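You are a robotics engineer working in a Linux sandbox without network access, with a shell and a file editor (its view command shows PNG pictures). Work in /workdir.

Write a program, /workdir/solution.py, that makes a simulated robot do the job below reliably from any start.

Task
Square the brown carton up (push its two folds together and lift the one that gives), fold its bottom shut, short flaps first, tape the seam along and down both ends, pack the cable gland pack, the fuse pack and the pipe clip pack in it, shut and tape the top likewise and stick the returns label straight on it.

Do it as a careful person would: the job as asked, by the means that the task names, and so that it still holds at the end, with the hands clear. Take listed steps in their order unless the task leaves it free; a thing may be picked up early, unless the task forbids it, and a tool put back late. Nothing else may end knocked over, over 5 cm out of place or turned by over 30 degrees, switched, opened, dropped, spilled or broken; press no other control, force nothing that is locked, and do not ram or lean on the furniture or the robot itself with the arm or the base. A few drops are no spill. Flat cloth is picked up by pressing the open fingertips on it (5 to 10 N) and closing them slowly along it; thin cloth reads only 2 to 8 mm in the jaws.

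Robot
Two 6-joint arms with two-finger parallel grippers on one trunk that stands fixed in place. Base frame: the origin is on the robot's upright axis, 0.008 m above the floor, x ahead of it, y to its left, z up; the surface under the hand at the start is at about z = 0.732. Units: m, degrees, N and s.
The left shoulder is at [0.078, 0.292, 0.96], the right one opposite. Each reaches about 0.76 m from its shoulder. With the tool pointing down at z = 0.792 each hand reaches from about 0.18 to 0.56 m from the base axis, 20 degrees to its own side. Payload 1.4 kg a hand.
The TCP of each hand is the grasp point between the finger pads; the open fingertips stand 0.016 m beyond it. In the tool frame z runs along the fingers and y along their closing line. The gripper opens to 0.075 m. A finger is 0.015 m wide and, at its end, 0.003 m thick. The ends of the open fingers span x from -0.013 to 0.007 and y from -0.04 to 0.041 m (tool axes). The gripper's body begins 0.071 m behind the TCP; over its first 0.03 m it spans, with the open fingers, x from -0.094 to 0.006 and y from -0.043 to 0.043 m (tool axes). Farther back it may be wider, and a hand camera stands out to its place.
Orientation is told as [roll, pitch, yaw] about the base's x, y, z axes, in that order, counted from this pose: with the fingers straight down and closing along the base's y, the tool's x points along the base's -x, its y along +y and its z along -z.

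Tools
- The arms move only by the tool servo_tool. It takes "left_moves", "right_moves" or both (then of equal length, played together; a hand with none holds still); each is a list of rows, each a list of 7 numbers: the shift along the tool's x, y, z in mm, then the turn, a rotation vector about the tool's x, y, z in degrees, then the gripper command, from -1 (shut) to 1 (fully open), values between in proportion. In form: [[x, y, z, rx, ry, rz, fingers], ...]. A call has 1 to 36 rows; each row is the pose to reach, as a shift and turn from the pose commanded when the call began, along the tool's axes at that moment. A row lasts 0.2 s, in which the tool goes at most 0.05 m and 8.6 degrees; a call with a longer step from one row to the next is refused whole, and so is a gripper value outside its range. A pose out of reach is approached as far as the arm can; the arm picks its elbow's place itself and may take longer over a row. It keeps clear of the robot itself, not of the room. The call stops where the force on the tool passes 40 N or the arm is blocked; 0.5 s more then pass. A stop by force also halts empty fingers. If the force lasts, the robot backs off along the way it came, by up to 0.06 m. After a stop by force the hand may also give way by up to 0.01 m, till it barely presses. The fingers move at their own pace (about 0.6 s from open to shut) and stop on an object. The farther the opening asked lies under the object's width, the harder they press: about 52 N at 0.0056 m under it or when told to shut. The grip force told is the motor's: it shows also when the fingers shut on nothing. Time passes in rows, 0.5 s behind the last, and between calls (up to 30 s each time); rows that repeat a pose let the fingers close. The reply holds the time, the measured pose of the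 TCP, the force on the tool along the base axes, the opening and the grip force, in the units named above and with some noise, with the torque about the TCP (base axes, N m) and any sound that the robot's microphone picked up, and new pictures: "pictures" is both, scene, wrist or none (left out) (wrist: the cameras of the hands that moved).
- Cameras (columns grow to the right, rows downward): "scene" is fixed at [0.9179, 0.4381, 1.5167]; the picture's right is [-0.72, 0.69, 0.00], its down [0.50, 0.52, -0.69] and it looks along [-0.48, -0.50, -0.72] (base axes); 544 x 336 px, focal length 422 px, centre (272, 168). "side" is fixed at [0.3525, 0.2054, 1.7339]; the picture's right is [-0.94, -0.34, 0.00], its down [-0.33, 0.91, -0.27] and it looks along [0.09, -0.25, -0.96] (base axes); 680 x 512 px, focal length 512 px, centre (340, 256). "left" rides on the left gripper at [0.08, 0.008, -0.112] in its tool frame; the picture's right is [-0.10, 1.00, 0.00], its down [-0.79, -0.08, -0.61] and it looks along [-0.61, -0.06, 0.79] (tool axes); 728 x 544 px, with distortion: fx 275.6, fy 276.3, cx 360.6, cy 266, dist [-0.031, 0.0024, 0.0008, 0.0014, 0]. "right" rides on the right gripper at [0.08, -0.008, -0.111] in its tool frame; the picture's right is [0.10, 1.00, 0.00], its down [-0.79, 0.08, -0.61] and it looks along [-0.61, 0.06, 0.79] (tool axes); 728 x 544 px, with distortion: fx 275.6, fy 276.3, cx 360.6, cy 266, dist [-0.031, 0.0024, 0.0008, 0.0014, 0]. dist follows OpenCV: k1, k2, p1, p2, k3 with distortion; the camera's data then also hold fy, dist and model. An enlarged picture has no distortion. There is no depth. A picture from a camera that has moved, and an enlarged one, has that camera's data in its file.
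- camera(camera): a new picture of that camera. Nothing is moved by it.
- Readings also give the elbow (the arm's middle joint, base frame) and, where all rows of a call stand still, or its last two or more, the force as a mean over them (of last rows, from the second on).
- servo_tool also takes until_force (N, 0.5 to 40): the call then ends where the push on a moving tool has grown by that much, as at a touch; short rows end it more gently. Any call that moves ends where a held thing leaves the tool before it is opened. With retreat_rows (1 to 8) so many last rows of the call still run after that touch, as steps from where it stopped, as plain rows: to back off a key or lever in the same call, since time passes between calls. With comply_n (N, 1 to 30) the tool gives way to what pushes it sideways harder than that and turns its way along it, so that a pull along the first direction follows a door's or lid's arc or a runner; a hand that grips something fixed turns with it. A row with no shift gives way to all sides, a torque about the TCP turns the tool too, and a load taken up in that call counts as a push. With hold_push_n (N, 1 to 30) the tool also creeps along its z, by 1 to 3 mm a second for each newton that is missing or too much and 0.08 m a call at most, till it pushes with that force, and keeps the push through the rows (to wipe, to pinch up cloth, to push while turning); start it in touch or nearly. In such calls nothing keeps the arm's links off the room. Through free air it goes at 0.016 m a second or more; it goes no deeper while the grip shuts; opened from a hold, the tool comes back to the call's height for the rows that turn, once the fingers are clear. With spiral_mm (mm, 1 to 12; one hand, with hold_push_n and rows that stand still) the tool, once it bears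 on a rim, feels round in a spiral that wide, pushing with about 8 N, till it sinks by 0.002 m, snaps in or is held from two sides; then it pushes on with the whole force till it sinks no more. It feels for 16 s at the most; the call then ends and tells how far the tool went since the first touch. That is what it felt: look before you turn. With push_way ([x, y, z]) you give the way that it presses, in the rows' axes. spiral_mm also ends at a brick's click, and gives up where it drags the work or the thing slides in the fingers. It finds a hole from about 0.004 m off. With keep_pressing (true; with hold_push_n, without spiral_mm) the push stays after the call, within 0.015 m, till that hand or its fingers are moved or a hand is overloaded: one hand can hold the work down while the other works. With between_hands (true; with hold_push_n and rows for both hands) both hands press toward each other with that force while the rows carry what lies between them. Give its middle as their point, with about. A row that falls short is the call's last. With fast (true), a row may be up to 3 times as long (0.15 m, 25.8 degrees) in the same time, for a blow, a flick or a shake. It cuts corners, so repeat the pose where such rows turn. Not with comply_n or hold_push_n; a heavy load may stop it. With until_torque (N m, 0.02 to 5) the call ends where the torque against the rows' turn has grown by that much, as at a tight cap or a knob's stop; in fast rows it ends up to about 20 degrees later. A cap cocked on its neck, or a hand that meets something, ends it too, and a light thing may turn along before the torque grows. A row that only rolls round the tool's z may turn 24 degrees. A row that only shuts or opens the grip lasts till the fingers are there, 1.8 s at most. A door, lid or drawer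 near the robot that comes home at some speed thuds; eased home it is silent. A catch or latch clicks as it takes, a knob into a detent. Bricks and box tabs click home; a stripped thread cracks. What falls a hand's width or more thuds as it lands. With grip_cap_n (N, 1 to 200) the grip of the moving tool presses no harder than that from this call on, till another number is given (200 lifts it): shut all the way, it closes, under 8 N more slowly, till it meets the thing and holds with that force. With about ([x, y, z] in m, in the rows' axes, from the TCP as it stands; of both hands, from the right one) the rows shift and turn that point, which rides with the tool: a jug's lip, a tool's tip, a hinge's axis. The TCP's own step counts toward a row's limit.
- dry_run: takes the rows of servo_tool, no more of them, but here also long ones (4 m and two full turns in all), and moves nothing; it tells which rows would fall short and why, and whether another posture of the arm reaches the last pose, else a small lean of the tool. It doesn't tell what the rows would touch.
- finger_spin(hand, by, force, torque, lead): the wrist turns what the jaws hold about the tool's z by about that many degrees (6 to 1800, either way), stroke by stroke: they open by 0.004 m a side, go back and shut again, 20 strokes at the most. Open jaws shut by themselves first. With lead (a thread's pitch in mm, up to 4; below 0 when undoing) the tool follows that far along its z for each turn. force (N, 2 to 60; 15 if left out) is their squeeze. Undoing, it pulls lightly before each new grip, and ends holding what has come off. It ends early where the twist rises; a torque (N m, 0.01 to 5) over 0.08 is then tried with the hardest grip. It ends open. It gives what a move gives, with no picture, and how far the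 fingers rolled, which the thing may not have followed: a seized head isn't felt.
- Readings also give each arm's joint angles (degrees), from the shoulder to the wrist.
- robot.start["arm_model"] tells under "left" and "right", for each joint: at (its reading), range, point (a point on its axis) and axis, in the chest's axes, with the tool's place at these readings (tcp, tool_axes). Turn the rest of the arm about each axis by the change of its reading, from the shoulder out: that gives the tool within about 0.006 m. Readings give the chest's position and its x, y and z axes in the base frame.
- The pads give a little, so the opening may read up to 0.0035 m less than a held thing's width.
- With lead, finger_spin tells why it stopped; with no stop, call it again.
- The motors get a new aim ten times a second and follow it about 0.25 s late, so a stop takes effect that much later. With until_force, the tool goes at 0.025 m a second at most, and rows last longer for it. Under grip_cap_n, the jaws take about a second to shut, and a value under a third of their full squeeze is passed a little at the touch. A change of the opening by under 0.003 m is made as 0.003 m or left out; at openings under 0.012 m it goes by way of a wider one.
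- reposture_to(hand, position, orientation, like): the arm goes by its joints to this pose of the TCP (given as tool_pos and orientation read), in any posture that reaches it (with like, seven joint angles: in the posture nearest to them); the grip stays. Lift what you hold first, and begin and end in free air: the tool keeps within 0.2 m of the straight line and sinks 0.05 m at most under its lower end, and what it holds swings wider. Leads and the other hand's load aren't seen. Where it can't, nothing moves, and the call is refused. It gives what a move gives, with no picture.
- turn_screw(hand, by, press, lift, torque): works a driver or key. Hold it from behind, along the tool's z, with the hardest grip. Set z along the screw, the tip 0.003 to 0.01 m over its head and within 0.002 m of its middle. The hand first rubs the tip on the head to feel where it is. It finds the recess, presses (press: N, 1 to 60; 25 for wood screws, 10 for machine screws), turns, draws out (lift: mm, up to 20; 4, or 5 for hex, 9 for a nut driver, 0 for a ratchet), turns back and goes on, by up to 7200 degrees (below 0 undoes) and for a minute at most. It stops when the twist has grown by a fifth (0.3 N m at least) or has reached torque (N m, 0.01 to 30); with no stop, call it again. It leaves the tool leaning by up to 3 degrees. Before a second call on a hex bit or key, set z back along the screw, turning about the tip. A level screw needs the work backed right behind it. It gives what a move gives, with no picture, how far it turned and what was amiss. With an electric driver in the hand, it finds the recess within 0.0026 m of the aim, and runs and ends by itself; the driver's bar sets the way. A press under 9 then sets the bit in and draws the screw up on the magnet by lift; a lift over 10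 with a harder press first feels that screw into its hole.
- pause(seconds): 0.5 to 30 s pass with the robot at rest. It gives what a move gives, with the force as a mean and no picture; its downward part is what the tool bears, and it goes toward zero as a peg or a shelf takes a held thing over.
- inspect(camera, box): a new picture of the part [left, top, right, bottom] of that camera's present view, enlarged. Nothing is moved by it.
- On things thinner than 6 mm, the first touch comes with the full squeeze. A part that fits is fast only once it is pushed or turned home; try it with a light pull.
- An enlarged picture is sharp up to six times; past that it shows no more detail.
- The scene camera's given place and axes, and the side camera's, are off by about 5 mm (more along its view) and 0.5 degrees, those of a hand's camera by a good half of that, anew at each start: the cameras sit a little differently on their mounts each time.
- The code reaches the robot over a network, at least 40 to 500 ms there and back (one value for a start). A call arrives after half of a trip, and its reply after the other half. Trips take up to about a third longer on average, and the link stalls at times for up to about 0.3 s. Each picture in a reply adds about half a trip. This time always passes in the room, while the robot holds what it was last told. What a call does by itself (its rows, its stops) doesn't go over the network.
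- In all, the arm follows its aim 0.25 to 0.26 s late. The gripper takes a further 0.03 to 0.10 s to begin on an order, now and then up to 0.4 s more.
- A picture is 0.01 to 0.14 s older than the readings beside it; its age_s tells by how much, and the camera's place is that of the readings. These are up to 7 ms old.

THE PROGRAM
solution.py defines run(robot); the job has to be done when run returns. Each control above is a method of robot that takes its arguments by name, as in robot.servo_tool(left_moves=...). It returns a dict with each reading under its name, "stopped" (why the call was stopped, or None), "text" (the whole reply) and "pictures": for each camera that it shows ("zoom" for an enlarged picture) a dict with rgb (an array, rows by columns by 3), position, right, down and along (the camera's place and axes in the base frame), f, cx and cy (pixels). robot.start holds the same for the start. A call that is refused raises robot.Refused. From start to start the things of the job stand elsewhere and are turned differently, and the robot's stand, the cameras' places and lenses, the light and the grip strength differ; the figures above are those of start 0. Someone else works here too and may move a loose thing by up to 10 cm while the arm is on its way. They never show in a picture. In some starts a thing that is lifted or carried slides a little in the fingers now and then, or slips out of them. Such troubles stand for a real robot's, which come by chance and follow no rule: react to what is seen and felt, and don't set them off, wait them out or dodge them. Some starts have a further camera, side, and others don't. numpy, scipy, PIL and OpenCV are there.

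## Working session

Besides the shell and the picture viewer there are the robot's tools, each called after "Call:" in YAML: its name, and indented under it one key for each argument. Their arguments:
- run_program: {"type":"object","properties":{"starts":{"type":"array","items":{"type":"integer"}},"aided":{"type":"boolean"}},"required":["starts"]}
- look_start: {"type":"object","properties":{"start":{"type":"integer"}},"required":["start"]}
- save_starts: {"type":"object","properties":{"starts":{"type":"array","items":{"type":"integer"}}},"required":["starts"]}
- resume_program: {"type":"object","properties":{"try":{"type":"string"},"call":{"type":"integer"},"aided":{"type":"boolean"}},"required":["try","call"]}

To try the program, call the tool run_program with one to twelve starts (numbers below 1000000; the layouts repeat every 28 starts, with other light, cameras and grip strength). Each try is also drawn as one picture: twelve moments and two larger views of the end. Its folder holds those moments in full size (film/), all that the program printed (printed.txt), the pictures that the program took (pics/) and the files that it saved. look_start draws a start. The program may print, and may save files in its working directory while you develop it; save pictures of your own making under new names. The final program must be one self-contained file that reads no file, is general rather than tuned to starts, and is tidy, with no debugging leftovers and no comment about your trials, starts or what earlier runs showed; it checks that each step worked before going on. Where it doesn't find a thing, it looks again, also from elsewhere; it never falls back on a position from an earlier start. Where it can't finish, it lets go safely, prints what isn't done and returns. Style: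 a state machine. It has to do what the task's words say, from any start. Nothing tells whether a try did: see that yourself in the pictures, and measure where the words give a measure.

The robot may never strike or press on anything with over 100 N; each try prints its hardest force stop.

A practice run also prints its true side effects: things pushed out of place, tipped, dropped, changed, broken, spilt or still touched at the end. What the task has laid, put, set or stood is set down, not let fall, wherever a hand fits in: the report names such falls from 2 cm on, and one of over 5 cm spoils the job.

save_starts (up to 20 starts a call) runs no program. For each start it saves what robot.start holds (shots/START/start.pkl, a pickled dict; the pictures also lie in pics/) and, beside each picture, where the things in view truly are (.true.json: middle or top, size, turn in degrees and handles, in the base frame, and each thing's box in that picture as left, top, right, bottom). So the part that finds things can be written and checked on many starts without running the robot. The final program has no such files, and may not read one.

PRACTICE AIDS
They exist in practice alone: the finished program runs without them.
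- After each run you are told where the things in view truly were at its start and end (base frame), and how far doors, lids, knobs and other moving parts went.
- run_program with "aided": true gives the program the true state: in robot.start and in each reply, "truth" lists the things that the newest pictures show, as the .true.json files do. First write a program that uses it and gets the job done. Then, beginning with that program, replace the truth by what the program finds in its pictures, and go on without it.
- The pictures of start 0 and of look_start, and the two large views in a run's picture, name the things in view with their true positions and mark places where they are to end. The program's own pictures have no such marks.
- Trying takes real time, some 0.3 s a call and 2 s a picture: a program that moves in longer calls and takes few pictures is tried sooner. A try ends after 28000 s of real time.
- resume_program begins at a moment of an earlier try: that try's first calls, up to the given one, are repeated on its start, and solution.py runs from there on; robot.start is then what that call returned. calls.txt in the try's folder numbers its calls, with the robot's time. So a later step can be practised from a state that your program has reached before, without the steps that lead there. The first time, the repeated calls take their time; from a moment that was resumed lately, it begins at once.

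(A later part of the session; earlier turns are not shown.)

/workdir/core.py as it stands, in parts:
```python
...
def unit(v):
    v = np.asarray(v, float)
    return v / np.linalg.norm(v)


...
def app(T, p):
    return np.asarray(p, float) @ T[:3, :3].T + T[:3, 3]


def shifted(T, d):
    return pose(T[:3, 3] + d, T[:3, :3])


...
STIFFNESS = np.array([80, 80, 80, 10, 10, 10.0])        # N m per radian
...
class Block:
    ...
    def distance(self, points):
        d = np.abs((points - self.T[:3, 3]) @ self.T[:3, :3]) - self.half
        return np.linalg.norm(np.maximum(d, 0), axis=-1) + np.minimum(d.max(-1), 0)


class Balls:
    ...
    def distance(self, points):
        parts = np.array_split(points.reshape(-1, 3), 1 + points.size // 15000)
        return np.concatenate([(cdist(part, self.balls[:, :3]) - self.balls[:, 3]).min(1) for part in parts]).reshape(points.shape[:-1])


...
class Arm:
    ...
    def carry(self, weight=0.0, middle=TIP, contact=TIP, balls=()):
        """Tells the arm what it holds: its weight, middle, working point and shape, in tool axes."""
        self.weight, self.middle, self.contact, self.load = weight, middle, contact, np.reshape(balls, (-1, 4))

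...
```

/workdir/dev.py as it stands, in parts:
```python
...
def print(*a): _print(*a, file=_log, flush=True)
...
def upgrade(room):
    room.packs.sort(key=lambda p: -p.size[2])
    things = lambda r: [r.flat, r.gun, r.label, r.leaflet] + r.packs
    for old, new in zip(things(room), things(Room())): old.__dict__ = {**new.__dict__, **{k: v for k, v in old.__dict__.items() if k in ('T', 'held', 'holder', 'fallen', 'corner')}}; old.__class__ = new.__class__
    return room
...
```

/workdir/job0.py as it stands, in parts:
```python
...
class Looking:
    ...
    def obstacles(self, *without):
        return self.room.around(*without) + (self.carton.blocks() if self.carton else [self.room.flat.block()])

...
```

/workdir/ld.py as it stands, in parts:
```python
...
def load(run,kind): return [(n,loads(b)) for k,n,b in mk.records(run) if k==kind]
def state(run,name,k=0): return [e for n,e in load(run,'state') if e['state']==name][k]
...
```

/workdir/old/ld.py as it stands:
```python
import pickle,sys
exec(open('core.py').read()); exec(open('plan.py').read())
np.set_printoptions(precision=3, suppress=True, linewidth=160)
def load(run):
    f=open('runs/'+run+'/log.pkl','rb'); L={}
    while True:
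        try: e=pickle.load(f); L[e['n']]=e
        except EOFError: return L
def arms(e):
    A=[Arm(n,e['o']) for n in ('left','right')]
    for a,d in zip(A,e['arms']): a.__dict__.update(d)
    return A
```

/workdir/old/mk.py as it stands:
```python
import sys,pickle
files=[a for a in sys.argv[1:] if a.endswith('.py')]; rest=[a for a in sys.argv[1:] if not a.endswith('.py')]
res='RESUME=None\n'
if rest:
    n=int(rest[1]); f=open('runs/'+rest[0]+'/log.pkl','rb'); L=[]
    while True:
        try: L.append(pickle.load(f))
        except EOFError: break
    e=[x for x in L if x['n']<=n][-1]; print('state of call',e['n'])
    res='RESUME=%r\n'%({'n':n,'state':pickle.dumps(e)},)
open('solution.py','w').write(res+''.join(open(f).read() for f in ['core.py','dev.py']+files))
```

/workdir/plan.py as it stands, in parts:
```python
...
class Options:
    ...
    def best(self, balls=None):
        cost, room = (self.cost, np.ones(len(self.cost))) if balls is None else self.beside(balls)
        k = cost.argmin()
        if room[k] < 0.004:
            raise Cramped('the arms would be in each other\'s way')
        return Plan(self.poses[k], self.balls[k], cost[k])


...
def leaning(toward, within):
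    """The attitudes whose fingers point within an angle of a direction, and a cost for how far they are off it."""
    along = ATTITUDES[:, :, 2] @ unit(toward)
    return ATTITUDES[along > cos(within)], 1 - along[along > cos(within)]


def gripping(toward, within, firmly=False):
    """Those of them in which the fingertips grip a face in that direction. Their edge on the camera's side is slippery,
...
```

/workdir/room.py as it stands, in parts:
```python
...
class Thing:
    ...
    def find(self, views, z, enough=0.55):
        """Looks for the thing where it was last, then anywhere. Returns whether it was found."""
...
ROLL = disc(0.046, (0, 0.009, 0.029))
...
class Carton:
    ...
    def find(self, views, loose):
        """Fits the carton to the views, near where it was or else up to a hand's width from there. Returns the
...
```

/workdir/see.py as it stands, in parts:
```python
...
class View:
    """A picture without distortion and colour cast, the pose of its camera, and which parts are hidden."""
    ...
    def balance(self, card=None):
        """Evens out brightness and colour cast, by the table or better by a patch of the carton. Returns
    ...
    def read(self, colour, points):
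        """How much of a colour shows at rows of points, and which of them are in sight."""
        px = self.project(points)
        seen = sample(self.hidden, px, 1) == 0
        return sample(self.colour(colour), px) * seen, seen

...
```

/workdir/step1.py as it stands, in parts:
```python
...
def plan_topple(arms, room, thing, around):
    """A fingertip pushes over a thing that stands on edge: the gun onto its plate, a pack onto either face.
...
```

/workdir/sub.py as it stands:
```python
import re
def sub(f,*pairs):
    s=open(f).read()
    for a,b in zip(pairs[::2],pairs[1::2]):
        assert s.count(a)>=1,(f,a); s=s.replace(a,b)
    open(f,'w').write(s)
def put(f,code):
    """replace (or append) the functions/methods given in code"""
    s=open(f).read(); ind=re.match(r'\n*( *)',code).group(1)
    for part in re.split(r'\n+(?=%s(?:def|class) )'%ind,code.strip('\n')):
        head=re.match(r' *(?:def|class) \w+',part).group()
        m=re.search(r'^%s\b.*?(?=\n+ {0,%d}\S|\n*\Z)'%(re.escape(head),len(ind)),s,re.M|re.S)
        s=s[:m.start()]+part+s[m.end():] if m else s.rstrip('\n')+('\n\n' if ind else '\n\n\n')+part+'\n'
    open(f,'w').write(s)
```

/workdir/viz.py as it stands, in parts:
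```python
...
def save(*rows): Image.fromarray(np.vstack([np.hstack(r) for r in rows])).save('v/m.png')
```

View /workdir/v/m2.png

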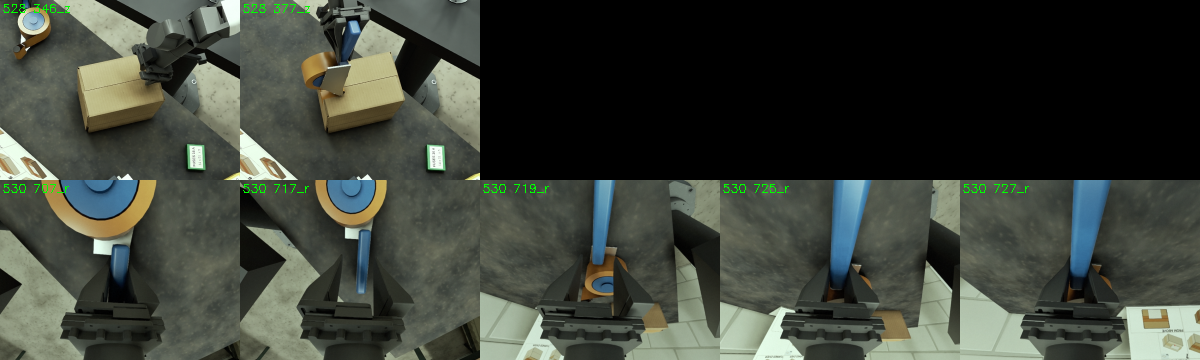

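Call:
run_program:
  starts: [535,536,537,538]

```text
start 535: the program ran to its end; ended at 1038 s after 755 calls; force stops 0; side effects: none; picture: runs/194_start535/film.png
truly, at the start (base frame, m): brown carton middle [0.574, -0.247, 0.744], turned -118.0 degrees; cable gland pack middle [0.526, 0.128, 0.762], turned 18.0 degrees; brown carton inside top [0.534, -0.226, 0.821], turned -118.0 degrees; fuse pack middle [0.359, -0.088, 0.752], turned -89.0 degrees; pipe clip pack middle [0.507, 0.024, 0.761], turned -88.0 degrees; returns label middle [0.635, 0.072, 0.817], turned -93.0 degrees; brown carton back bottom flap middle [0.426, -0.339, 0.753], turned to 0.0 degrees (shut 90.0, open 0.0); brown carton front bottom flap middle [0.495, -0.206, 0.744], turned to 0.0 degrees (shut 90.0, open 0.0); brown carton left bottom flap middle [0.515, -0.177, 0.751], turned to 0.0 degrees (shut 90.0, open 0.0); brown carton back wall middle [0.504, -0.38, 0.753], turned to 178.0 degrees (shut 90.0, open 0.0); brown carton left wall middle [0.59, -0.216, 0.751], turned to 2.0 degrees (shut 90.0, open 0.0); brown carton back top flap middle [0.583, -0.421, 0.753], turned to 0.0 degrees (shut 90.0, open 0.0); brown carton front top flap middle [0.652, -0.288, 0.744], turned to 0.0 degrees (shut 90.0, open 0.0)
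truly, at the end (base frame, m): brown carton middle [0.515, -0.039, 0.795], turned -43.0 degrees; cable gland pack middle [0.526, -0.102, 0.769], turned -50.0 degrees; brown carton inside top [0.462, -0.095, 0.75], turned -43.0 degrees; fuse pack middle [0.504, -0.131, 0.799], turned -44.0 degrees; pipe clip pack middle [0.476, -0.154, 0.768], turned -42.0 degrees; returns label middle [0.496, -0.075, 0.847], turned -133.0 degrees; brown carton back top flap middle [0.44, -0.127, 0.845], turned to 90.2 degrees (shut 90.0, open 0.0); brown carton back wall middle [0.413, -0.155, 0.795], turned to 92.0 degrees (shut 90.0, open 0.0); brown carton right top flap middle [0.517, -0.148, 0.841], turned to 90.0 degrees (shut 90.0, open 0.0); brown carton left top flap middle [0.411, -0.046, 0.841], turned to 90.0 degrees (shut 90.0, open 0.0); brown carton front top flap middle [0.489, -0.067, 0.845], turned to 90.3 degrees (shut 90.0, open 0.0); brown carton right wall middle [0.546, -0.174, 0.795], turned to 88.0 degrees (shut 90.0, open 0.0); brown carton back bottom flap middle [0.44, -0.127, 0.744], turned to 90.0 degrees (shut 90.0, open 0.0); brown carton left wall middle [0.383, -0.02, 0.795], turned to 88.0 degrees (shut 90.0, open 0.0); brown carton left bottom flap middle [0.411, -0.046, 0.748], turned to 89.7 degrees (shut 90.0, open 0.0); brown carton front bottom flap middle [0.489, -0.067, 0.744], turned to 90.0 degrees (shut 90.0, open 0.0)
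truly, parts that move: brown carton back bottom flap turns from 90 (shut) to 0 (open) degrees: 0 at the start, -9.5 to 90.3 on the way, 90 at the end; brown carton front bottom flap turns from 90 (shut) to 0 (open) degrees: 0 at the start, -2.4 to 90.3 on the way, 90 at the end; brown carton left bottom flap turns from 90 (shut) to 0 (open) degrees: 0 at the start, 0 to 112.5 on the way, 89.7 at the end; brown carton back wall turns from 90 (shut) to 0 (open) degrees: 178 at the start, 45 to 178 on the way, 92 at the end; brown carton left wall turns from 90 (shut) to 0 (open) degrees: 2 at the start, 2 to 135 on the way, 88 at the end; brown carton back top flap turns from 90 (shut) to 0 (open) degrees: 0 at the start, -0.5 to 90.3 on the way, 90.2 at the end; brown carton front top flap turns from 90 (shut) to 0 (open) degrees: 0 at the start, -9.7 to 90.3 on the way, 90.3 at the end; brown carton right bottom flap turns from 90 (shut) to 0 (open) degrees: -0 at the start, -0 to 116.4 on the way, 89.7 at the end
The job is done.

start 536: the program ran to its end; ended at 984 s after 730 calls; force stops 0; side effects: none; picture: runs/194_start536/film.png
truly, at the start (base frame, m): brown carton middle [0.506, -0.135, 0.746], turned -99.0 degrees; cable gland pack middle [0.426, 0.119, 0.765], turned -104.0 degrees; brown carton inside top [0.462, -0.129, 0.823], turned -99.0 degrees; fuse pack middle [0.558, 0.279, 0.755], turned 93.0 degrees; pipe clip pack middle [0.435, 0.22, 0.764], turned 162.0 degrees; returns label middle [0.623, 0.134, 0.82], turned -97.0 degrees; brown carton left bottom flap middle [0.427, -0.088, 0.753], turned to 0.0 degrees (shut 90.0, open 0.0); brown carton front bottom flap middle [0.418, -0.122, 0.746], turned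 to 0.0 degrees (shut 90.0, open 0.0); brown carton back bottom flap middle [0.395, -0.27, 0.755], turned to 0.0 degrees (shut 90.0, open 0.0); brown carton left wall middle [0.511, -0.101, 0.753], turned to 2.0 degrees (shut 90.0, open 0.0); brown carton back wall middle [0.483, -0.284, 0.755], turned to 178.0 degrees (shut 90.0, open 0.0); brown carton left top flap middle [0.595, -0.113, 0.753], turned to 0.0 degrees (shut 90.0, open 0.0); brown carton front top flap middle [0.594, -0.149, 0.746], turned to 0.0 degrees (shut 90.0, open 0.0); brown carton back top flap middle [0.571, -0.297, 0.755], turned to 0.0 degrees (shut 90.0, open 0.0)
truly, at the end (base frame, m): brown carton middle [0.489, -0.037, 0.797], turned -42.0 degrees; cable gland pack middle [0.495, -0.095, 0.772], turned -42.0 degrees; brown carton inside top [0.438, -0.094, 0.752], turned -42.0 degrees; fuse pack middle [0.481, -0.132, 0.801], turned 137.0 degrees; pipe clip pack middle [0.445, -0.145, 0.771], turned 141.0 degrees; returns label middle [0.458, -0.066, 0.85], turned -133.0 degrees; brown carton back top flap middle [0.415, -0.126, 0.848], turned to 90.2 degrees (shut 90.0, open 0.0); brown carton back wall middle [0.39, -0.154, 0.797], turned to 92.0 degrees (shut 90.0, open 0.0); brown carton right top flap middle [0.493, -0.146, 0.844], turned to 90.0 degrees (shut 90.0, open 0.0); brown carton left top flap middle [0.386, -0.045, 0.844], turned to 90.0 degrees (shut 90.0, open 0.0); brown carton front top flap middle [0.464, -0.065, 0.847], turned to 90.3 degrees (shut 90.0, open 0.0); brown carton right wall middle [0.522, -0.171, 0.797], turned to 88.0 degrees (shut 90.0, open 0.0); brown carton back bottom flap middle [0.415, -0.126, 0.746], turned to 90.0 degrees (shut 90.0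, open 0.0); brown carton left wall middle [0.357, -0.02, 0.797], turned to 88.0 degrees (shut 90.0, open 0.0); brown carton left bottom flap middle [0.386, -0.045, 0.75], turned to 89.7 degrees (shut 90.0, open 0.0); brown carton front bottom flap middle [0.464, -0.065, 0.746], turned to 90.0 degrees (shut 90.0, open 0.0)
truly, parts that move: brown carton left bottom flap turns from 90 (shut) to 0 (open) degrees: 0 at the start, 0 to 114 on the way, 89.7 at the end; brown carton front bottom flap turns from 90 (shut) to 0 (open) degrees: 0 at the start, 0 to 90.3 on the way, 90 at the end; brown carton back bottom flap turns from 90 (shut) to 0 (open) degrees: 0 at the start, -9 to 90.3 on the way, 90 at the end; brown carton left wall turns from 90 (shut) to 0 (open) degrees: 2 at the start, 2 to 135 on the way, 88 at the end; brown carton back wall turns from 90 (shut) to 0 (open) degrees: 178 at the start, 45 to 178 on the way, 92 at the end; brown carton left top flap turns from 90 (shut) to 0 (open) degrees: 0 at the start, 0 to 116.5 on the way, 90 at the end; brown carton front top flap turns from 90 (shut) to 0 (open) degrees: 0 at the start, -7.5 to 90.3 on the way, 90.3 at the end; brown carton back top flap turns from 90 (shut) to 0 (open) degrees: 0 at the start, -0.8 to 90.3 on the way, 90.2 at the end
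The job is done.

start 537: the program ran to its end; ended at 968 s after 708 calls; force stops 0; side effects: none; picture: runs/194_start537/film.png
truly, at the start (base frame, m): cable gland pack middle [0.472, 0.134, 0.753], turned -115.0 degrees; brown carton inside top [0.446, -0.108, 0.811], turned -91.0 degrees; fuse pack middle [0.538, 0.29, 0.743], turned -139.0 degrees; pipe clip pack middle [0.41, 0.298, 0.752], turned 146.0 degrees; returns label middle [0.645, 0.103, 0.808], turned -100.0 degrees; brown carton front bottom flap middle [0.402, -0.107, 0.734], turned to 0.0 degrees (shut 90.0, open 0.0); brown carton left bottom flap middle [0.406, -0.072, 0.741], turned to 0.0 degrees (shut 90.0, open 0.0); brown carton back bottom flap middle [0.399, -0.257, 0.744], turned to 0.0 degrees (shut 90.0, open 0.0); brown carton right bottom flap middle [0.402, -0.292, 0.737], turned to -0.0 degrees (shut 90.0, open 0.0); brown carton left wall middle [0.491, -0.074, 0.741], turned to 2.0 degrees (shut 90.0, open 0.0); brown carton back wall middle [0.488, -0.259, 0.744], turned to 178.0 degrees (shut 90.0, open 0.0); brown carton right wall middle [0.487, -0.294, 0.737], turned to 2.0 degrees (shut 90.0, open 0.0); brown carton front top flap middle [0.579, -0.11, 0.734], turned to 0.0 degrees (shut 90.0, open 0.0); brown carton left top flap middle [0.576, -0.075, 0.741], turned to 0.0 degrees (shut 90.0, open 0.0); brown carton back top flap middle [0.577, -0.26, 0.744], turned to 0.0 degrees (shut 90.0, open 0.0); brown carton right top flap middle [0.572, -0.295, 0.737], turned to -0.0 degrees (shut 90.0, open 0.0)
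truly, at the end (base frame, m): brown carton middle [0.5, -0.03, 0.785], turned -43.0 degrees; cable gland pack middle [0.511, -0.089, 0.76], turned -46.0 degrees; brown carton inside top [0.448, -0.087, 0.74], turned -43.0 degrees; fuse pack middle [0.487, -0.12, 0.789], turned 135.0 degrees; pipe clip pack middle [0.464, -0.144, 0.759], turned 140.0 degrees; returns label middle [0.476, -0.063, 0.838], turned -132.0 degrees; brown carton back top flap middle [0.426, -0.119, 0.836], turned to 90.2 degrees (shut 90.0, open 0.0); brown carton back wall middle [0.4, -0.147, 0.785], turned to 92.0 degrees (shut 90.0, open 0.0); brown carton right top flap middle [0.503, -0.139, 0.832], turned to 90.0 degrees (shut 90.0, open 0.0); brown carton left top flap middle [0.397, -0.038, 0.832], turned to 90.0 degrees (shut 90.0, open 0.0); brown carton front top flap middle [0.474, -0.058, 0.836], turned to 90.3 degrees (shut 90.0, open 0.0); brown carton right wall middle [0.532, -0.164, 0.785], turned to 88.0 degrees (shut 90.0, open 0.0); brown carton back bottom flap middle [0.426, -0.119, 0.734], turned to 90.0 degrees (shut 90.0, open 0.0); brown carton left wall middle [0.368, -0.013, 0.785], turned to 88.0 degrees (shut 90.0, open 0.0); brown carton left bottom flap middle [0.397, -0.038, 0.738], turned to 89.7 degrees (shut 90.0, open 0.0); brown carton front bottom flap middle [0.474, -0.058, 0.734], turned to 90.0 degrees (shut 90.0, open 0.0)
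truly, parts that move: brown carton front bottom flap turns from 90 (shut) to 0 (open) degrees: 0 at the start, -2.6 to 90.3 on the way, 90 at the end; brown carton left bottom flap turns from 90 (shut) to 0 (open) degrees: 0 at the start, 0 to 112 on the way, 89.7 at the end; brown carton back bottom flap turns from 90 (shut) to 0 (open) degrees: 0 at the start, -8.6 to 90.3 on the way, 90 at the end; brown carton right bottom flap turns from 90 (shut) to 0 (open) degrees: -0 at the start, -0 to 115.3 on the way, 89.7 at the end; brown carton left wall turns from 90 (shut) to 0 (open) degrees: 2 at the start, 2 to 135 on the way, 88 at the end; brown carton back wall turns from 90 (shut) to 0 (open) degrees: 178 at the start, 45 to 178 on the way, 92 at the end; brown carton right wall turns from 90 (shut) to 0 (open) degrees: 2 at the start, 2 to 135 on the way, 88 at the end; brown carton front top flap turns from 90 (shut) to 0 (open) degrees: 0 at the start, -7.6 to 90.3 on the way, 90.3 at the end
The job is done.

start 538: the program ran to its end; ended at 489 s after 372 calls; force stops 0; side effects: none; picture: runs/194_start538/film.png
truly, at the start (base frame, m): brown carton middle [0.503, -0.051, 0.739], turned -94.0 degrees; cable gland pack middle [0.375, 0.173, 0.757], turned -36.0 degrees; brown carton inside top [0.458, -0.047, 0.815], turned -94.0 degrees; fuse pack middle [0.494, 0.211, 0.747], turned -42.0 degrees; pipe clip pack middle [0.522, 0.359, 0.756], turned -63.0 degrees; returns label middle [0.668, 0.221, 0.812], turned -63.0 degrees; brown carton front bottom flap middle [0.414, -0.044, 0.739], turned to 0.0 degrees (shut 90.0, open 0.0); brown carton left bottom flap middle [0.421, -0.009, 0.745], turned to 0.0 degrees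 (shut 90.0, open 0.0); brown carton back bottom flap middle [0.403, -0.193, 0.748], turned to 0.0 degrees (shut 90.0, open 0.0); brown carton right bottom flap middle [0.404, -0.229, 0.741], turned to -0.0 degrees (shut 90.0, open 0.0); brown carton left wall middle [0.506, -0.016, 0.745], turned to 2.0 degrees (shut 90.0, open 0.0); brown carton back wall middle [0.491, -0.2, 0.748], turned to 178.0 degrees (shut 90.0, open 0.0); brown carton right wall middle [0.488, -0.236, 0.741], turned to 2.0 degrees (shut 90.0, open 0.0); brown carton left top flap middle [0.59, -0.022, 0.745], turned to 0.0 degrees (shut 90.0, open 0.0); brown carton front top flap middle [0.591, -0.058, 0.739], turned to 0.0 degrees (shut 90.0, open 0.0); brown carton back top flap middle [0.58, -0.207, 0.748], turned to 0.0 degrees (shut 90.0, open 0.0)
truly, at the end (base frame, m): brown carton middle [0.42, -0.127, 0.863], turned -39.0 degrees; cable gland pack middle [0.383, 0.439, 0.757], turned 76.0 degrees; brown carton inside top [0.469, -0.068, 0.908], turned -39.0 degrees; fuse pack middle [0.494, 0.211, 0.747], turned -42.0 degrees; pipe clip pack middle [0.522, 0.359, 0.756], turned -63.0 degrees; returns label middle [0.668, 0.221, 0.812], turned -63.0 degrees; brown carton left wall middle [0.385, 0.001, 0.863], turned to 87.5 degrees (shut 90.0, open 0.0); brown carton left bottom flap middle [0.413, -0.024, 0.91], turned to 90.0 degrees (shut 90.0, open 0.0); brown carton left top flap middle [0.385, 0.001, 0.778], turned to 0.0 degrees (shut 90.0, open 0.0); brown carton back bottom flap middle [0.498, -0.042, 0.914], turned to 90.3 degrees (shut 90.0, open 0.0); brown carton right wall middle [0.558, -0.14, 0.863], turned to 87.5 degrees (shut 90.0, open 0.0); brown carton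 back wall middle [0.522, -0.012, 0.863], turned to 92.5 degrees (shut 90.0, open 0.0); brown carton right bottom flap middle [0.529, -0.115, 0.91], turned to 90.0 degrees (shut 90.0, open 0.0); brown carton front bottom flap middle [0.444, -0.098, 0.914], turned to 90.2 degrees (shut 90.0, open 0.0); brown carton front top flap middle [0.421, -0.126, 0.775], turned to 1.6 degrees (shut 90.0, open 0.0)
truly, parts that move: brown carton front bottom flap turns from 90 (shut) to 0 (open) degrees: 0 at the start, 0 to 90.3 on the way, 90.2 at the end; brown carton left bottom flap turns from 90 (shut) to 0 (open) degrees: 0 at the start, 0 to 113 on the way, 90 at the end; brown carton back bottom flap turns from 90 (shut) to 0 (open) degrees: 0 at the start, -7.2 to 90.3 on the way, 90.3 at the end; brown carton right bottom flap turns from 90 (shut) to 0 (open) degrees: -0 at the start, -0 to 117.4 on the way, 90 at the end; brown carton left wall turns from 90 (shut) to 0 (open) degrees: 2 at the start, 2 to 135 on the way, 87.5 at the end; brown carton back wall turns from 90 (shut) to 0 (open) degrees: 178 at the start, 45 to 178 on the way, 92.5 at the end; brown carton right wall turns from 90 (shut) to 0 (open) degrees: 2 at the start, 2 to 135 on the way, 87.5 at the end; brown carton left top flap turns from 90 (shut) to 0 (open) degrees: 0 at the start, 0 to 0 on the way, 0 at the end
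park_gun: an arm has been stopped
recover: the tape gun is out of reach
recover: the tape gun is out of reach
recover: the tape gun is out of reach
Not done: pack the cable gland pack, pack the fuse pack, pack the pipe clip pack, fold the top, tape the top, put the tape gun back, stick the label on straight.
```

```bash
cd /workdir && python3 - <<'E'
import glob,cv2,numpy as np
num=lambda f:int(f.split('/')[-1].split('_')[0])
F=sorted(glob.glob('runs/194_start538/pics/*.png'),key=num); print([f.split('/')[-1] for f in F[-14:]])
L=[sorted(glob.glob('runs/194_start538/film/*.png'))[11]]+F[-3:-1]
def t(f): return cv2.resize(cv2.imread(f),(420,315),interpolation=cv2.INTER_AREA)
cv2.imwrite('v/m2.png',np.hstack([t(f) for f in L]))
E
grep -n "out of reach" step*.py job*.py | cut -c1-140; grep -n "def plan_draw" -A24 step1.py | cut -c1-200;  grep -n "def plan_topple" -A24 step*.py | cut -c1-200
```

```text
['302_zoom.png', '304_right.png', '323_zoom.png', '324_zoom.png', '325_left.png', '381_right.png', '384_right.png', '386_right.png', '393_right.png', '395_right.png', '397_right.png', '405_right.png', '407_right.png', '409_right.png']
step1.py:206:        raise Setback('the carton is out of reach')
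step1.py:228:        raise Setback('the %s is out of reach' % thing.name)
step1.py:253:    raise Setback('the %s is out of reach' % thing.name)
job9.py:69:        """Finds a thing that has fallen and brings it to lie as it did. The gun may also have rolled out of reach."""
241:def plan_draw(arms, room, thing, points, around):
242-    """A straight path that brings a thing nearer to the first arm, and an arm that can lead it there by one of its points."""
243-    home = np.array([0.35, 0.3, room.z] if arms[0].sign > 0 else [0.42, -0.45, thing.T[2, 3]]) - thing.T[:3, 3]
244-    paths = np.array([[shifted(thing.T, t * rot(Z, turn) @ unit(home)) for t in np.linspace(0, length, 6)]
245-                      for turn in range(-80, 81, 10) for length in (0.06, 0.1, 0.14, 0.18)])
246-    ends = paths[:, -1, :3, 3]
247-    free = np.minimum(spacing(paths[:, 1:], rim(*thing.size[:2], 0) + thing.middle, around[1:]).min(1), room.inset(ends) - 0.05)
248-    cost = np.linalg.norm(ends - thing.T[:3, 3] - home, axis=1) + 0.1 * np.exp(-free / 0.01)
249-    for path, arm in product(paths[cost.argsort()[:8]], arms):
250-        with suppress(Setback):
251-            plan_slide([arm], path, [points], around)
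252-            return path, arm
253-    raise Setback('the %s is out of reach' % thing.name)
step1.py:210:def plan_topple(arms, room, thing, around):
step1.py-211-    """A fingertip pushes over a thing that stands on edge: the gun onto its plate, a pack onto either face.
step1.py-212-    A low one would only slide, so it is rolled over by its top. Returns the plan and the arm."""
step1.py-213-    thick, found = thing.size[2], []
step1.py-214-    middle = app(thing.T, [*thing.pieces[0].mean(0)[:2], thick / 2])
step1.py-215-    top = middle + (middle[2] - room.z) * Z
step1.py-216-    for side, arm in product([-1] if thing is room.gun else [-1, 1], arms):
step1.py-217-        push = side * thing.T[:3, 2]
step1.py-218-        landing = middle + 0.06 * push
step1.py-219-        tight = np.exp((0.04 - min(room.inset(landing), *(o.distance(landing) for o in around[1:]))) / 0.02)
step1.py-220-        if top[2] - room.z > 2 * thick:
step1.py-221-            (R, off), stroke = leaning(push, 112), [(-0.025 - thick / 2, -0.011), (0.008 + 0.4 * thick, -0.011)]
step1.py-222-        else:
step1.py-223-            (R, off), stroke = gripping(unit(-Z - 0.3 * push), 50, True), [(0.004, 0.025), (0.004, -0.006), (0.055, -0.013), (0.055, 0.025)]
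step1.py-224-        poses = at([top + along * push + up * Z for along, up in stroke], R)
step1.py-225-        with suppress(Setback):
step1.py-226-            found.append((Options(arm, poses, [around + [thing.block()]] + [around] * (len(stroke) - 1), 0, 2 * off + tight).best(), arm))
step1.py-227-    if not found:
step1.py-228-        raise Setback('the %s is out of reach' % thing.name)
step1.py-229-    return min(found, key=lambda way: way[0].cost)
step1.py-230-
step1.py-231-
step1.py-232-def in_reach(arm, thing, holds, around, worst=5):
step1.py-233-    with suppress(Setback):
step1.py-234-        return rate_holds(arm, thing.T @ holds.taken, around, thing.load.gap, holds.cost).min() < worst
```

View /workdir/v/m2.png

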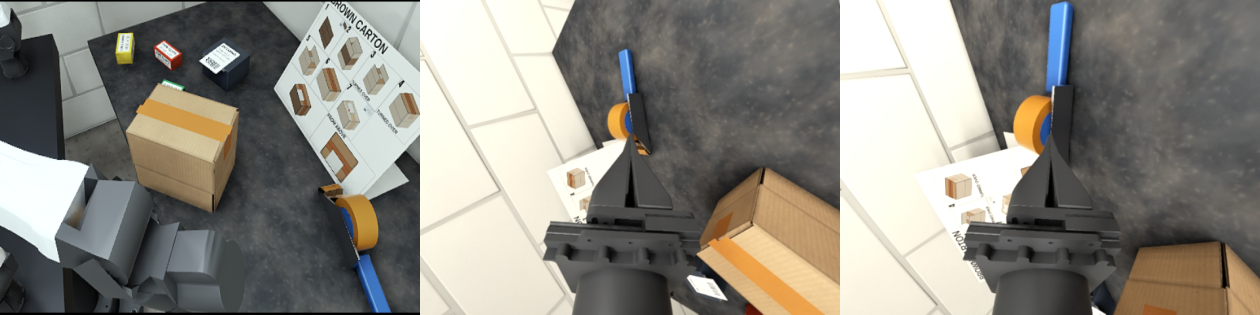

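```bash
cd /workdir && cat > t538.py <<'E'
exec(open('ld.py').read())
import json
def V(n):
    f='runs/194_start538/pics/%d_right.png'%n; d=json.load(open(f[:-4]+'.json')); d['rgb']=cv2.imread(f)[...,::-1]; v=View(d); v.balance()
    cv2.fillConvexPoly(v.hidden,np.int32([(365,225),(440,380),(520,400),(520,544),(210,544),(210,400),(300,340)]),1); return v
job=state('189_start510','park_gun')['job']; room=upgrade(job.room); gun=room.gun; gun.held=None; gun.fallen=True
for a in job.body.arms: a.carry()
import os
if not os.path.exists('v/g538.npy'):
    print(gun.find([V(n) for n in (405,407,409)],0.737)); np.save('v/g538.npy',gun.T)
gun.T=shifted(np.load('v/g538.npy'),(room.z-.737)*Z); print(gun.T, app(gun.T,ROLL.mean(0)), room.leaflet.T[:3,3])
around=job.obstacles(gun); print([round(float(o.distance(app(gun.T,ROLL.mean(0)+.054*Z)+.05*Z)),3) for o in around])
for d in (0,-.02,-.04,-.06,.02,.04,.06):
    T=gun.T; gun.T=shifted(T,d*X)
    try: p,a=plan_topple(job.body.arms,room,gun,around); print(d,a.name,round(p.cost,1),len(p.poses),p.poses[0,:3,2])
    except Setback as e: print(d,e)
    gun.T=T
E
timeout 300 python3 t538.py
```

```text
True
[[ 0.164 -0.02   0.986  0.777]
 [ 0.979 -0.12  -0.166 -0.352]
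 [ 0.122  0.993  0.     0.787]
 [ 0.     0.     0.     1.   ]] [ 0.806 -0.358  0.796] [ 0.839 -0.091  0.734]
[0.112, 0.085, 0.573, 0.553, 0.888, 0.755, 0.645, 0.371]
0 the tape gun is out of reach
-0.02 the tape gun is out of reach
-0.04 the tape gun is out of reach
-0.06 the tape gun is out of reach
0.02 the tape gun is out of reach
0.04 the tape gun is out of reach
0.06 the tape gun is out of reach
```

```bash
cd /workdir && cp step1.py old/step1_193.py && python3 - <<'E'
from sub import *
sub('step1.py',"""    A low one would only slide, so it is rolled over by its top. Returns the plan and the arm.\"\"\"
""","""    One that is too low or too far for that is rolled over by its top. Returns the plan and the arm.\"\"\"
""","""    for side, arm in product([-1] if thing is room.gun else [-1, 1], arms):
""","""    tall = top[2] - room.z > 2 * thick
    for side, arm, rolled in product([-1] if thing is room.gun else [-1, 1], arms, {True, not tall}):
""","""        if top[2] - room.z > 2 * thick:
            (R, off), stroke = leaning(push, 112), [(-0.025 - thick / 2, -0.011), (0.008 + 0.4 * thick, -0.011)]
        else:
            (R, off), stroke = gripping(unit(-Z - 0.3 * push), 50, True), [(0.004, 0.025), (0.004, -0.006), (0.055, -0.013), (0.055, 0.025)]
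""","""        if rolled:
            (R, off), stroke = gripping(unit(-Z - 0.3 * push), 50, True), [(0.004, 0.025), (0.004, -0.006), (0.055, -0.013), (0.055, 0.025)]
        else:
            (R, off), stroke = leaning(push, 112), [(-0.025 - thick / 2, -0.011), (0.008 + 0.4 * thick, -0.011)]
""","2 * off + tight).best()","2 * off + tight + 3 * rolled).best()")
E
sed -i 's/for d in (0,-.02,-.04,-.06,.02,.04,.06)/for d in (-.2,-.15,-.1,-.06,-.03,0,.02,.04,.06)/' t538.py; timeout 300 python3 t538.py | tail -9; python3 - <<'E'
exec(open('/workdir/ld.py').read())
T=np.load('v/g538.npy'); print(app(T,[-.001,.009,.029])[2]-.737, STIFFNESS)
E
grep -n "def plan_slide" -A22 step1.py | cut -c1-190
```

```text
-0.2 right 2.8 2 [ 0.439  0.47  -0.766]
-0.15 right 3.1 4 [ 0.5    0.    -0.866]
-0.1 right 3.2 4 [ 0.619 -0.173 -0.766]
-0.06 right 3.4 4 [ 0.747 -0.17  -0.643]
-0.03 right 3.6 4 [ 0.866  0.    -0.5  ]
0 right 4.2 4 [ 0.848 -0.174 -0.5  ]
0.02 the tape gun is out of reach
0.04 the tape gun is out of reach
0.06 the tape gun is out of reach
0.06181104602136678 [80. 80. 80. 10. 10. 10.]
161:def plan_slide(arms, path, choices, obstacles):
162-    """Each arm has a choice of points to press on, the best one first."""
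163-    R, off = gripping(-Z, 71, True)
164-    options = [Options(arm, np.concatenate([at([app(T, point) for T in path] + [app(path[0], point + 0.03 * Z)], R) for point in points]),
165-                       [obstacles] * (len(path) + 1), 0, np.add.outer(range(len(points)), 2 * off).ravel())
166-               for arm, points in zip(arms, choices)]
167-    return [plan._replace(poses=plan.poses[:-1]) for plan in (together(*options) if len(arms) == 2 else [options[0].best()])]
168-
169-
170-def plan_lift(arms, carton, there, pivot, high, around):
171-    """Two fingertips on the end walls are an axle. It turns the carton just off the table, then goes up and comes down,
172-    forward all the way so that a hanging edge does not dig in. Returns the axle's path and the arms' plans."""
173-    first, last = (pose(app(T, pivot), rot(Z, heading(T[:, 0]))) for T in (carton.B, there))
174-    low, (start, crest) = first[2, 3] + 0.003, (last @ pose(-run * (high - last[2, 3]) * Y) for run in (1.2, 0.5))
175-    path = [first] * 2 + [shifted(T, (z - T[2, 3]) * Z) for T, z in ((first, low), (start, low), (crest, high))] + [last] * 2
176-    swing = [blend(inv(first) @ carton.B @ pose(pivot), inv(last) @ there @ pose(pivot), t) @ inv(pose(pivot)) for t in np.linspace(0, 1, 5)]
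177-    scenes = [around + [block for B in swing[:1 if k < 4 else 5] for block in carton.at(T @ B).blocks()] for k, T in enumerate(path)]
178-    options = []
179-    for arm, contact in zip(arms, (TIP, TIP + 0.008 * X)):
180-        R, off = gripping(arm.sign * (first + last)[:3, 0], 68)
181-        poses = at([app(T, -arm.sign * (0.115 + gap) * X) for T, gap in zip(path, (0.025, 0, 0, 0, 0, 0, 0.025))], R, contact)
182-        free = arm.leeway(arm.pressing(poses[:, 1:-1], arm.sign * carton.squeeze() * first[:3, 0])).min(1)
183-        x, y, z = (arm.sign * last[:3, 0] @ R).T
```

```bash
cd /workdir && sed -i 's/tight + 3 \* rolled/tight + 6 * rolled/' step1.py && python3 mk.py until=square && tail -3 runs/194_start538/calls.txt && sed -n '/^def run(robot):/,$p' dev.py | sed -n 4,6p | cut -c200-520; sed -n '/^def run(robot):/,$p' dev.py | sed -n 9p | cut -c250-700
```

```text
370 486.6 s camera
371 488.9 s servo_tool
372 488.9 s camera

lt('sprung', False); [a.__dict__.setdefault('adrift', False) for a in job.body.arms]

get('packed', [])}); job.body.__dict__.setdefault('trail', [dict.fromkeys(job.body.arms)]); D.job = job; job.body.take(robot.start)
```

Call:
run_program:
  starts: [538]
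  aided: true

```text
start 538: the program ran to its end; ended at 130 s after 82 calls; force stops 0; side effects: none; picture: runs/195_start538/film.png
truly, at the start (base frame, m): brown carton middle [0.503, -0.051, 0.739], turned -94.0 degrees; cable gland pack middle [0.375, 0.173, 0.757], turned -36.0 degrees; brown carton inside top [0.458, -0.047, 0.815], turned -94.0 degrees; fuse pack middle [0.494, 0.211, 0.747], turned -42.0 degrees; pipe clip pack middle [0.522, 0.359, 0.756], turned -63.0 degrees; returns label middle [0.668, 0.221, 0.812], turned -63.0 degrees; brown carton front bottom flap middle [0.414, -0.044, 0.739], turned to 0.0 degrees (shut 90.0, open 0.0); brown carton left bottom flap middle [0.421, -0.009, 0.745], turned to 0.0 degrees (shut 90.0, open 0.0); brown carton back bottom flap middle [0.403, -0.193, 0.748], turned to 0.0 degrees (shut 90.0, open 0.0); brown carton right bottom flap middle [0.404, -0.229, 0.741], turned to -0.0 degrees (shut 90.0, open 0.0); brown carton left wall middle [0.506, -0.016, 0.745], turned to 2.0 degrees (shut 90.0, open 0.0); brown carton back wall middle [0.491, -0.2, 0.748], turned to 178.0 degrees (shut 90.0, open 0.0); brown carton right wall middle [0.488, -0.236, 0.741], turned to 2.0 degrees (shut 90.0, open 0.0); brown carton left top flap middle [0.59, -0.022, 0.745], turned to 0.0 degrees (shut 90.0, open 0.0); brown carton front top flap middle [0.591, -0.058, 0.739], turned to 0.0 degrees (shut 90.0, open 0.0); brown carton back top flap middle [0.58, -0.207, 0.748], turned to 0.0 degrees (shut 90.0, open 0.0)
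truly, at the end (base frame, m): brown carton middle [0.503, -0.051, 0.739], turned -94.0 degrees; cable gland pack middle [0.38, 0.455, 0.757], turned -29.0 degrees; brown carton inside top [0.458, -0.047, 0.815], turned -94.0 degrees; fuse pack middle [0.494, 0.211, 0.747], turned -42.0 degrees; pipe clip pack middle [0.522, 0.359, 0.756], turned -63.0 degrees; returns label middle [0.668, 0.221, 0.812], turned -63.0 degrees; brown carton right bottom flap middle [0.404, -0.229, 0.741], turned to -0.0 degrees (shut 90.0, open 0.0); brown carton back bottom flap middle [0.403, -0.193, 0.748], turned to 0.0 degrees (shut 90.0, open 0.0); label feeder middle [0.691, 0.232, 0.774], turned -63.0 degrees; brown carton right wall middle [0.488, -0.236, 0.741], turned to 2.0 degrees (shut 90.0, open 0.0); brown carton back wall middle [0.491, -0.2, 0.748], turned to 178.0 degrees (shut 90.0, open 0.0); brown carton right top flap middle [0.573, -0.242, 0.741], turned to -0.0 degrees (shut 90.0, open 0.0); brown carton back top flap middle [0.58, -0.207, 0.748], turned to 0.0 degrees (shut 90.0, open 0.0)
truly, parts that move: brown carton front bottom flap turns from 90 (shut) to 0 (open) degrees: 0 at the start, 0 to 0 on the way, 0 at the end; brown carton left bottom flap turns from 90 (shut) to 0 (open) degrees: 0 at the start, 0 to 0 on the way, 0 at the end; brown carton back bottom flap turns from 90 (shut) to 0 (open) degrees: 0 at the start, 0 to 0 on the way, 0 at the end; brown carton right bottom flap turns from 90 (shut) to 0 (open) degrees: -0 at the start, -0 to -0 on the way, -0 at the end; brown carton left wall turns from 90 (shut) to 0 (open) degrees: 2 at the start, 2 to 2 on the way, 2 at the end; brown carton back wall turns from 90 (shut) to 0 (open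) degrees: 178 at the start, 178 to 178 on the way, 178 at the end; brown carton right wall turns from 90 (shut) to 0 (open) degrees: 2 at the start, 2 to 2 on the way, 2 at the end; brown carton left top flap turns from 90 (shut) to 0 (open) degrees: 0 at the start, 0 to 0 on the way, 0 at the end
```

```bash
cd /workdir && cp solution.py old/harness_last.py && cp old/final_193.py solution.py && wc solution.py && ls | head -100 && diff old/step1_193.py step1.py
```

```text
  2866  18841 149567 solution.py
__pycache__
bad0.pkl
bad1.pkl
cal.pkl
cal2.py
cal3.py
chk.py
core.py
da
dev.py
dry.py
drystub.py
e.py
ends.py
g.py
g1.py
g2.py
g3.py
gd.py
gr.py
gt.py
gt1.py
gun
guns.pkl
gv.py
holds.pkl
holds2.pkl
job0.py
job1.py
job2.py
job3.py
job4.py
job5.py
job9.py
last
last.sh
lay.pkl
lay.py
lay2.py
lay_old.pkl
ld.py
lg
log.pkl
log.txt
lt
map1.py
map2.py
maps.py
meas.pkl
mk.py
mont.py
mt.py
old
p1.py
pics
pk.py
plan.py
q.py
rg
rips
rl.py
room.py
rooms.pkl
runs
see.py
sf.py
shots
show.sh
slips.py
sm
solution.py
sq.py
st.py
start0
step1.py
step2.py
step3.py
step4.py
step5.py
sub.py
t.py
t1.py
t2.py
t2b.py
t2c.py
t3.py
t4.py
t5.py
t503.py
t506.py
t538.py
t6.py
t7.py
t8.py
t9.py
th.py
th2.py
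tn.py
tn2.py
212c212
<     A low one would only slide, so it is rolled over by its top. Returns the plan and the arm."""
---
>     One that is too low or too far for that is rolled over by its top. Returns the plan and the arm."""
216c216,217
<     for side, arm in product([-1] if thing is room.gun else [-1, 1], arms):
---
>     tall = top[2] - room.z > 2 * thick
>     for side, arm, rolled in product([-1] if thing is room.gun else [-1, 1], arms, {True, not tall}):
220,222c221
<         if top[2] - room.z > 2 * thick:
<             (R, off), stroke = leaning(push, 112), [(-0.025 - thick / 2, -0.011), (0.008 + 0.4 * thick, -0.011)]
<         else:
---
>         if rolled:
223a223,224
>         else:
>             (R, off), stroke = leaning(push, 112), [(-0.025 - thick / 2, -0.011), (0.008 + 0.4 * thick, -0.011)]
226c227
<             found.append((Options(arm, poses, [around + [thing.block()]] + [around] * (len(stroke) - 1), 0, 2 * off + tight).best(), arm))
---
>             found.append((Options(arm, poses, [around + [thing.block()]] + [around] * (len(stroke) - 1), 0, 2 * off + tight + 6 * rolled).best(), arm))
```

```bash
cd /workdir && timeout 560 python3 ver.py 194 535 536 537 2>&1 | tail -5
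```

```text
(no output)
```

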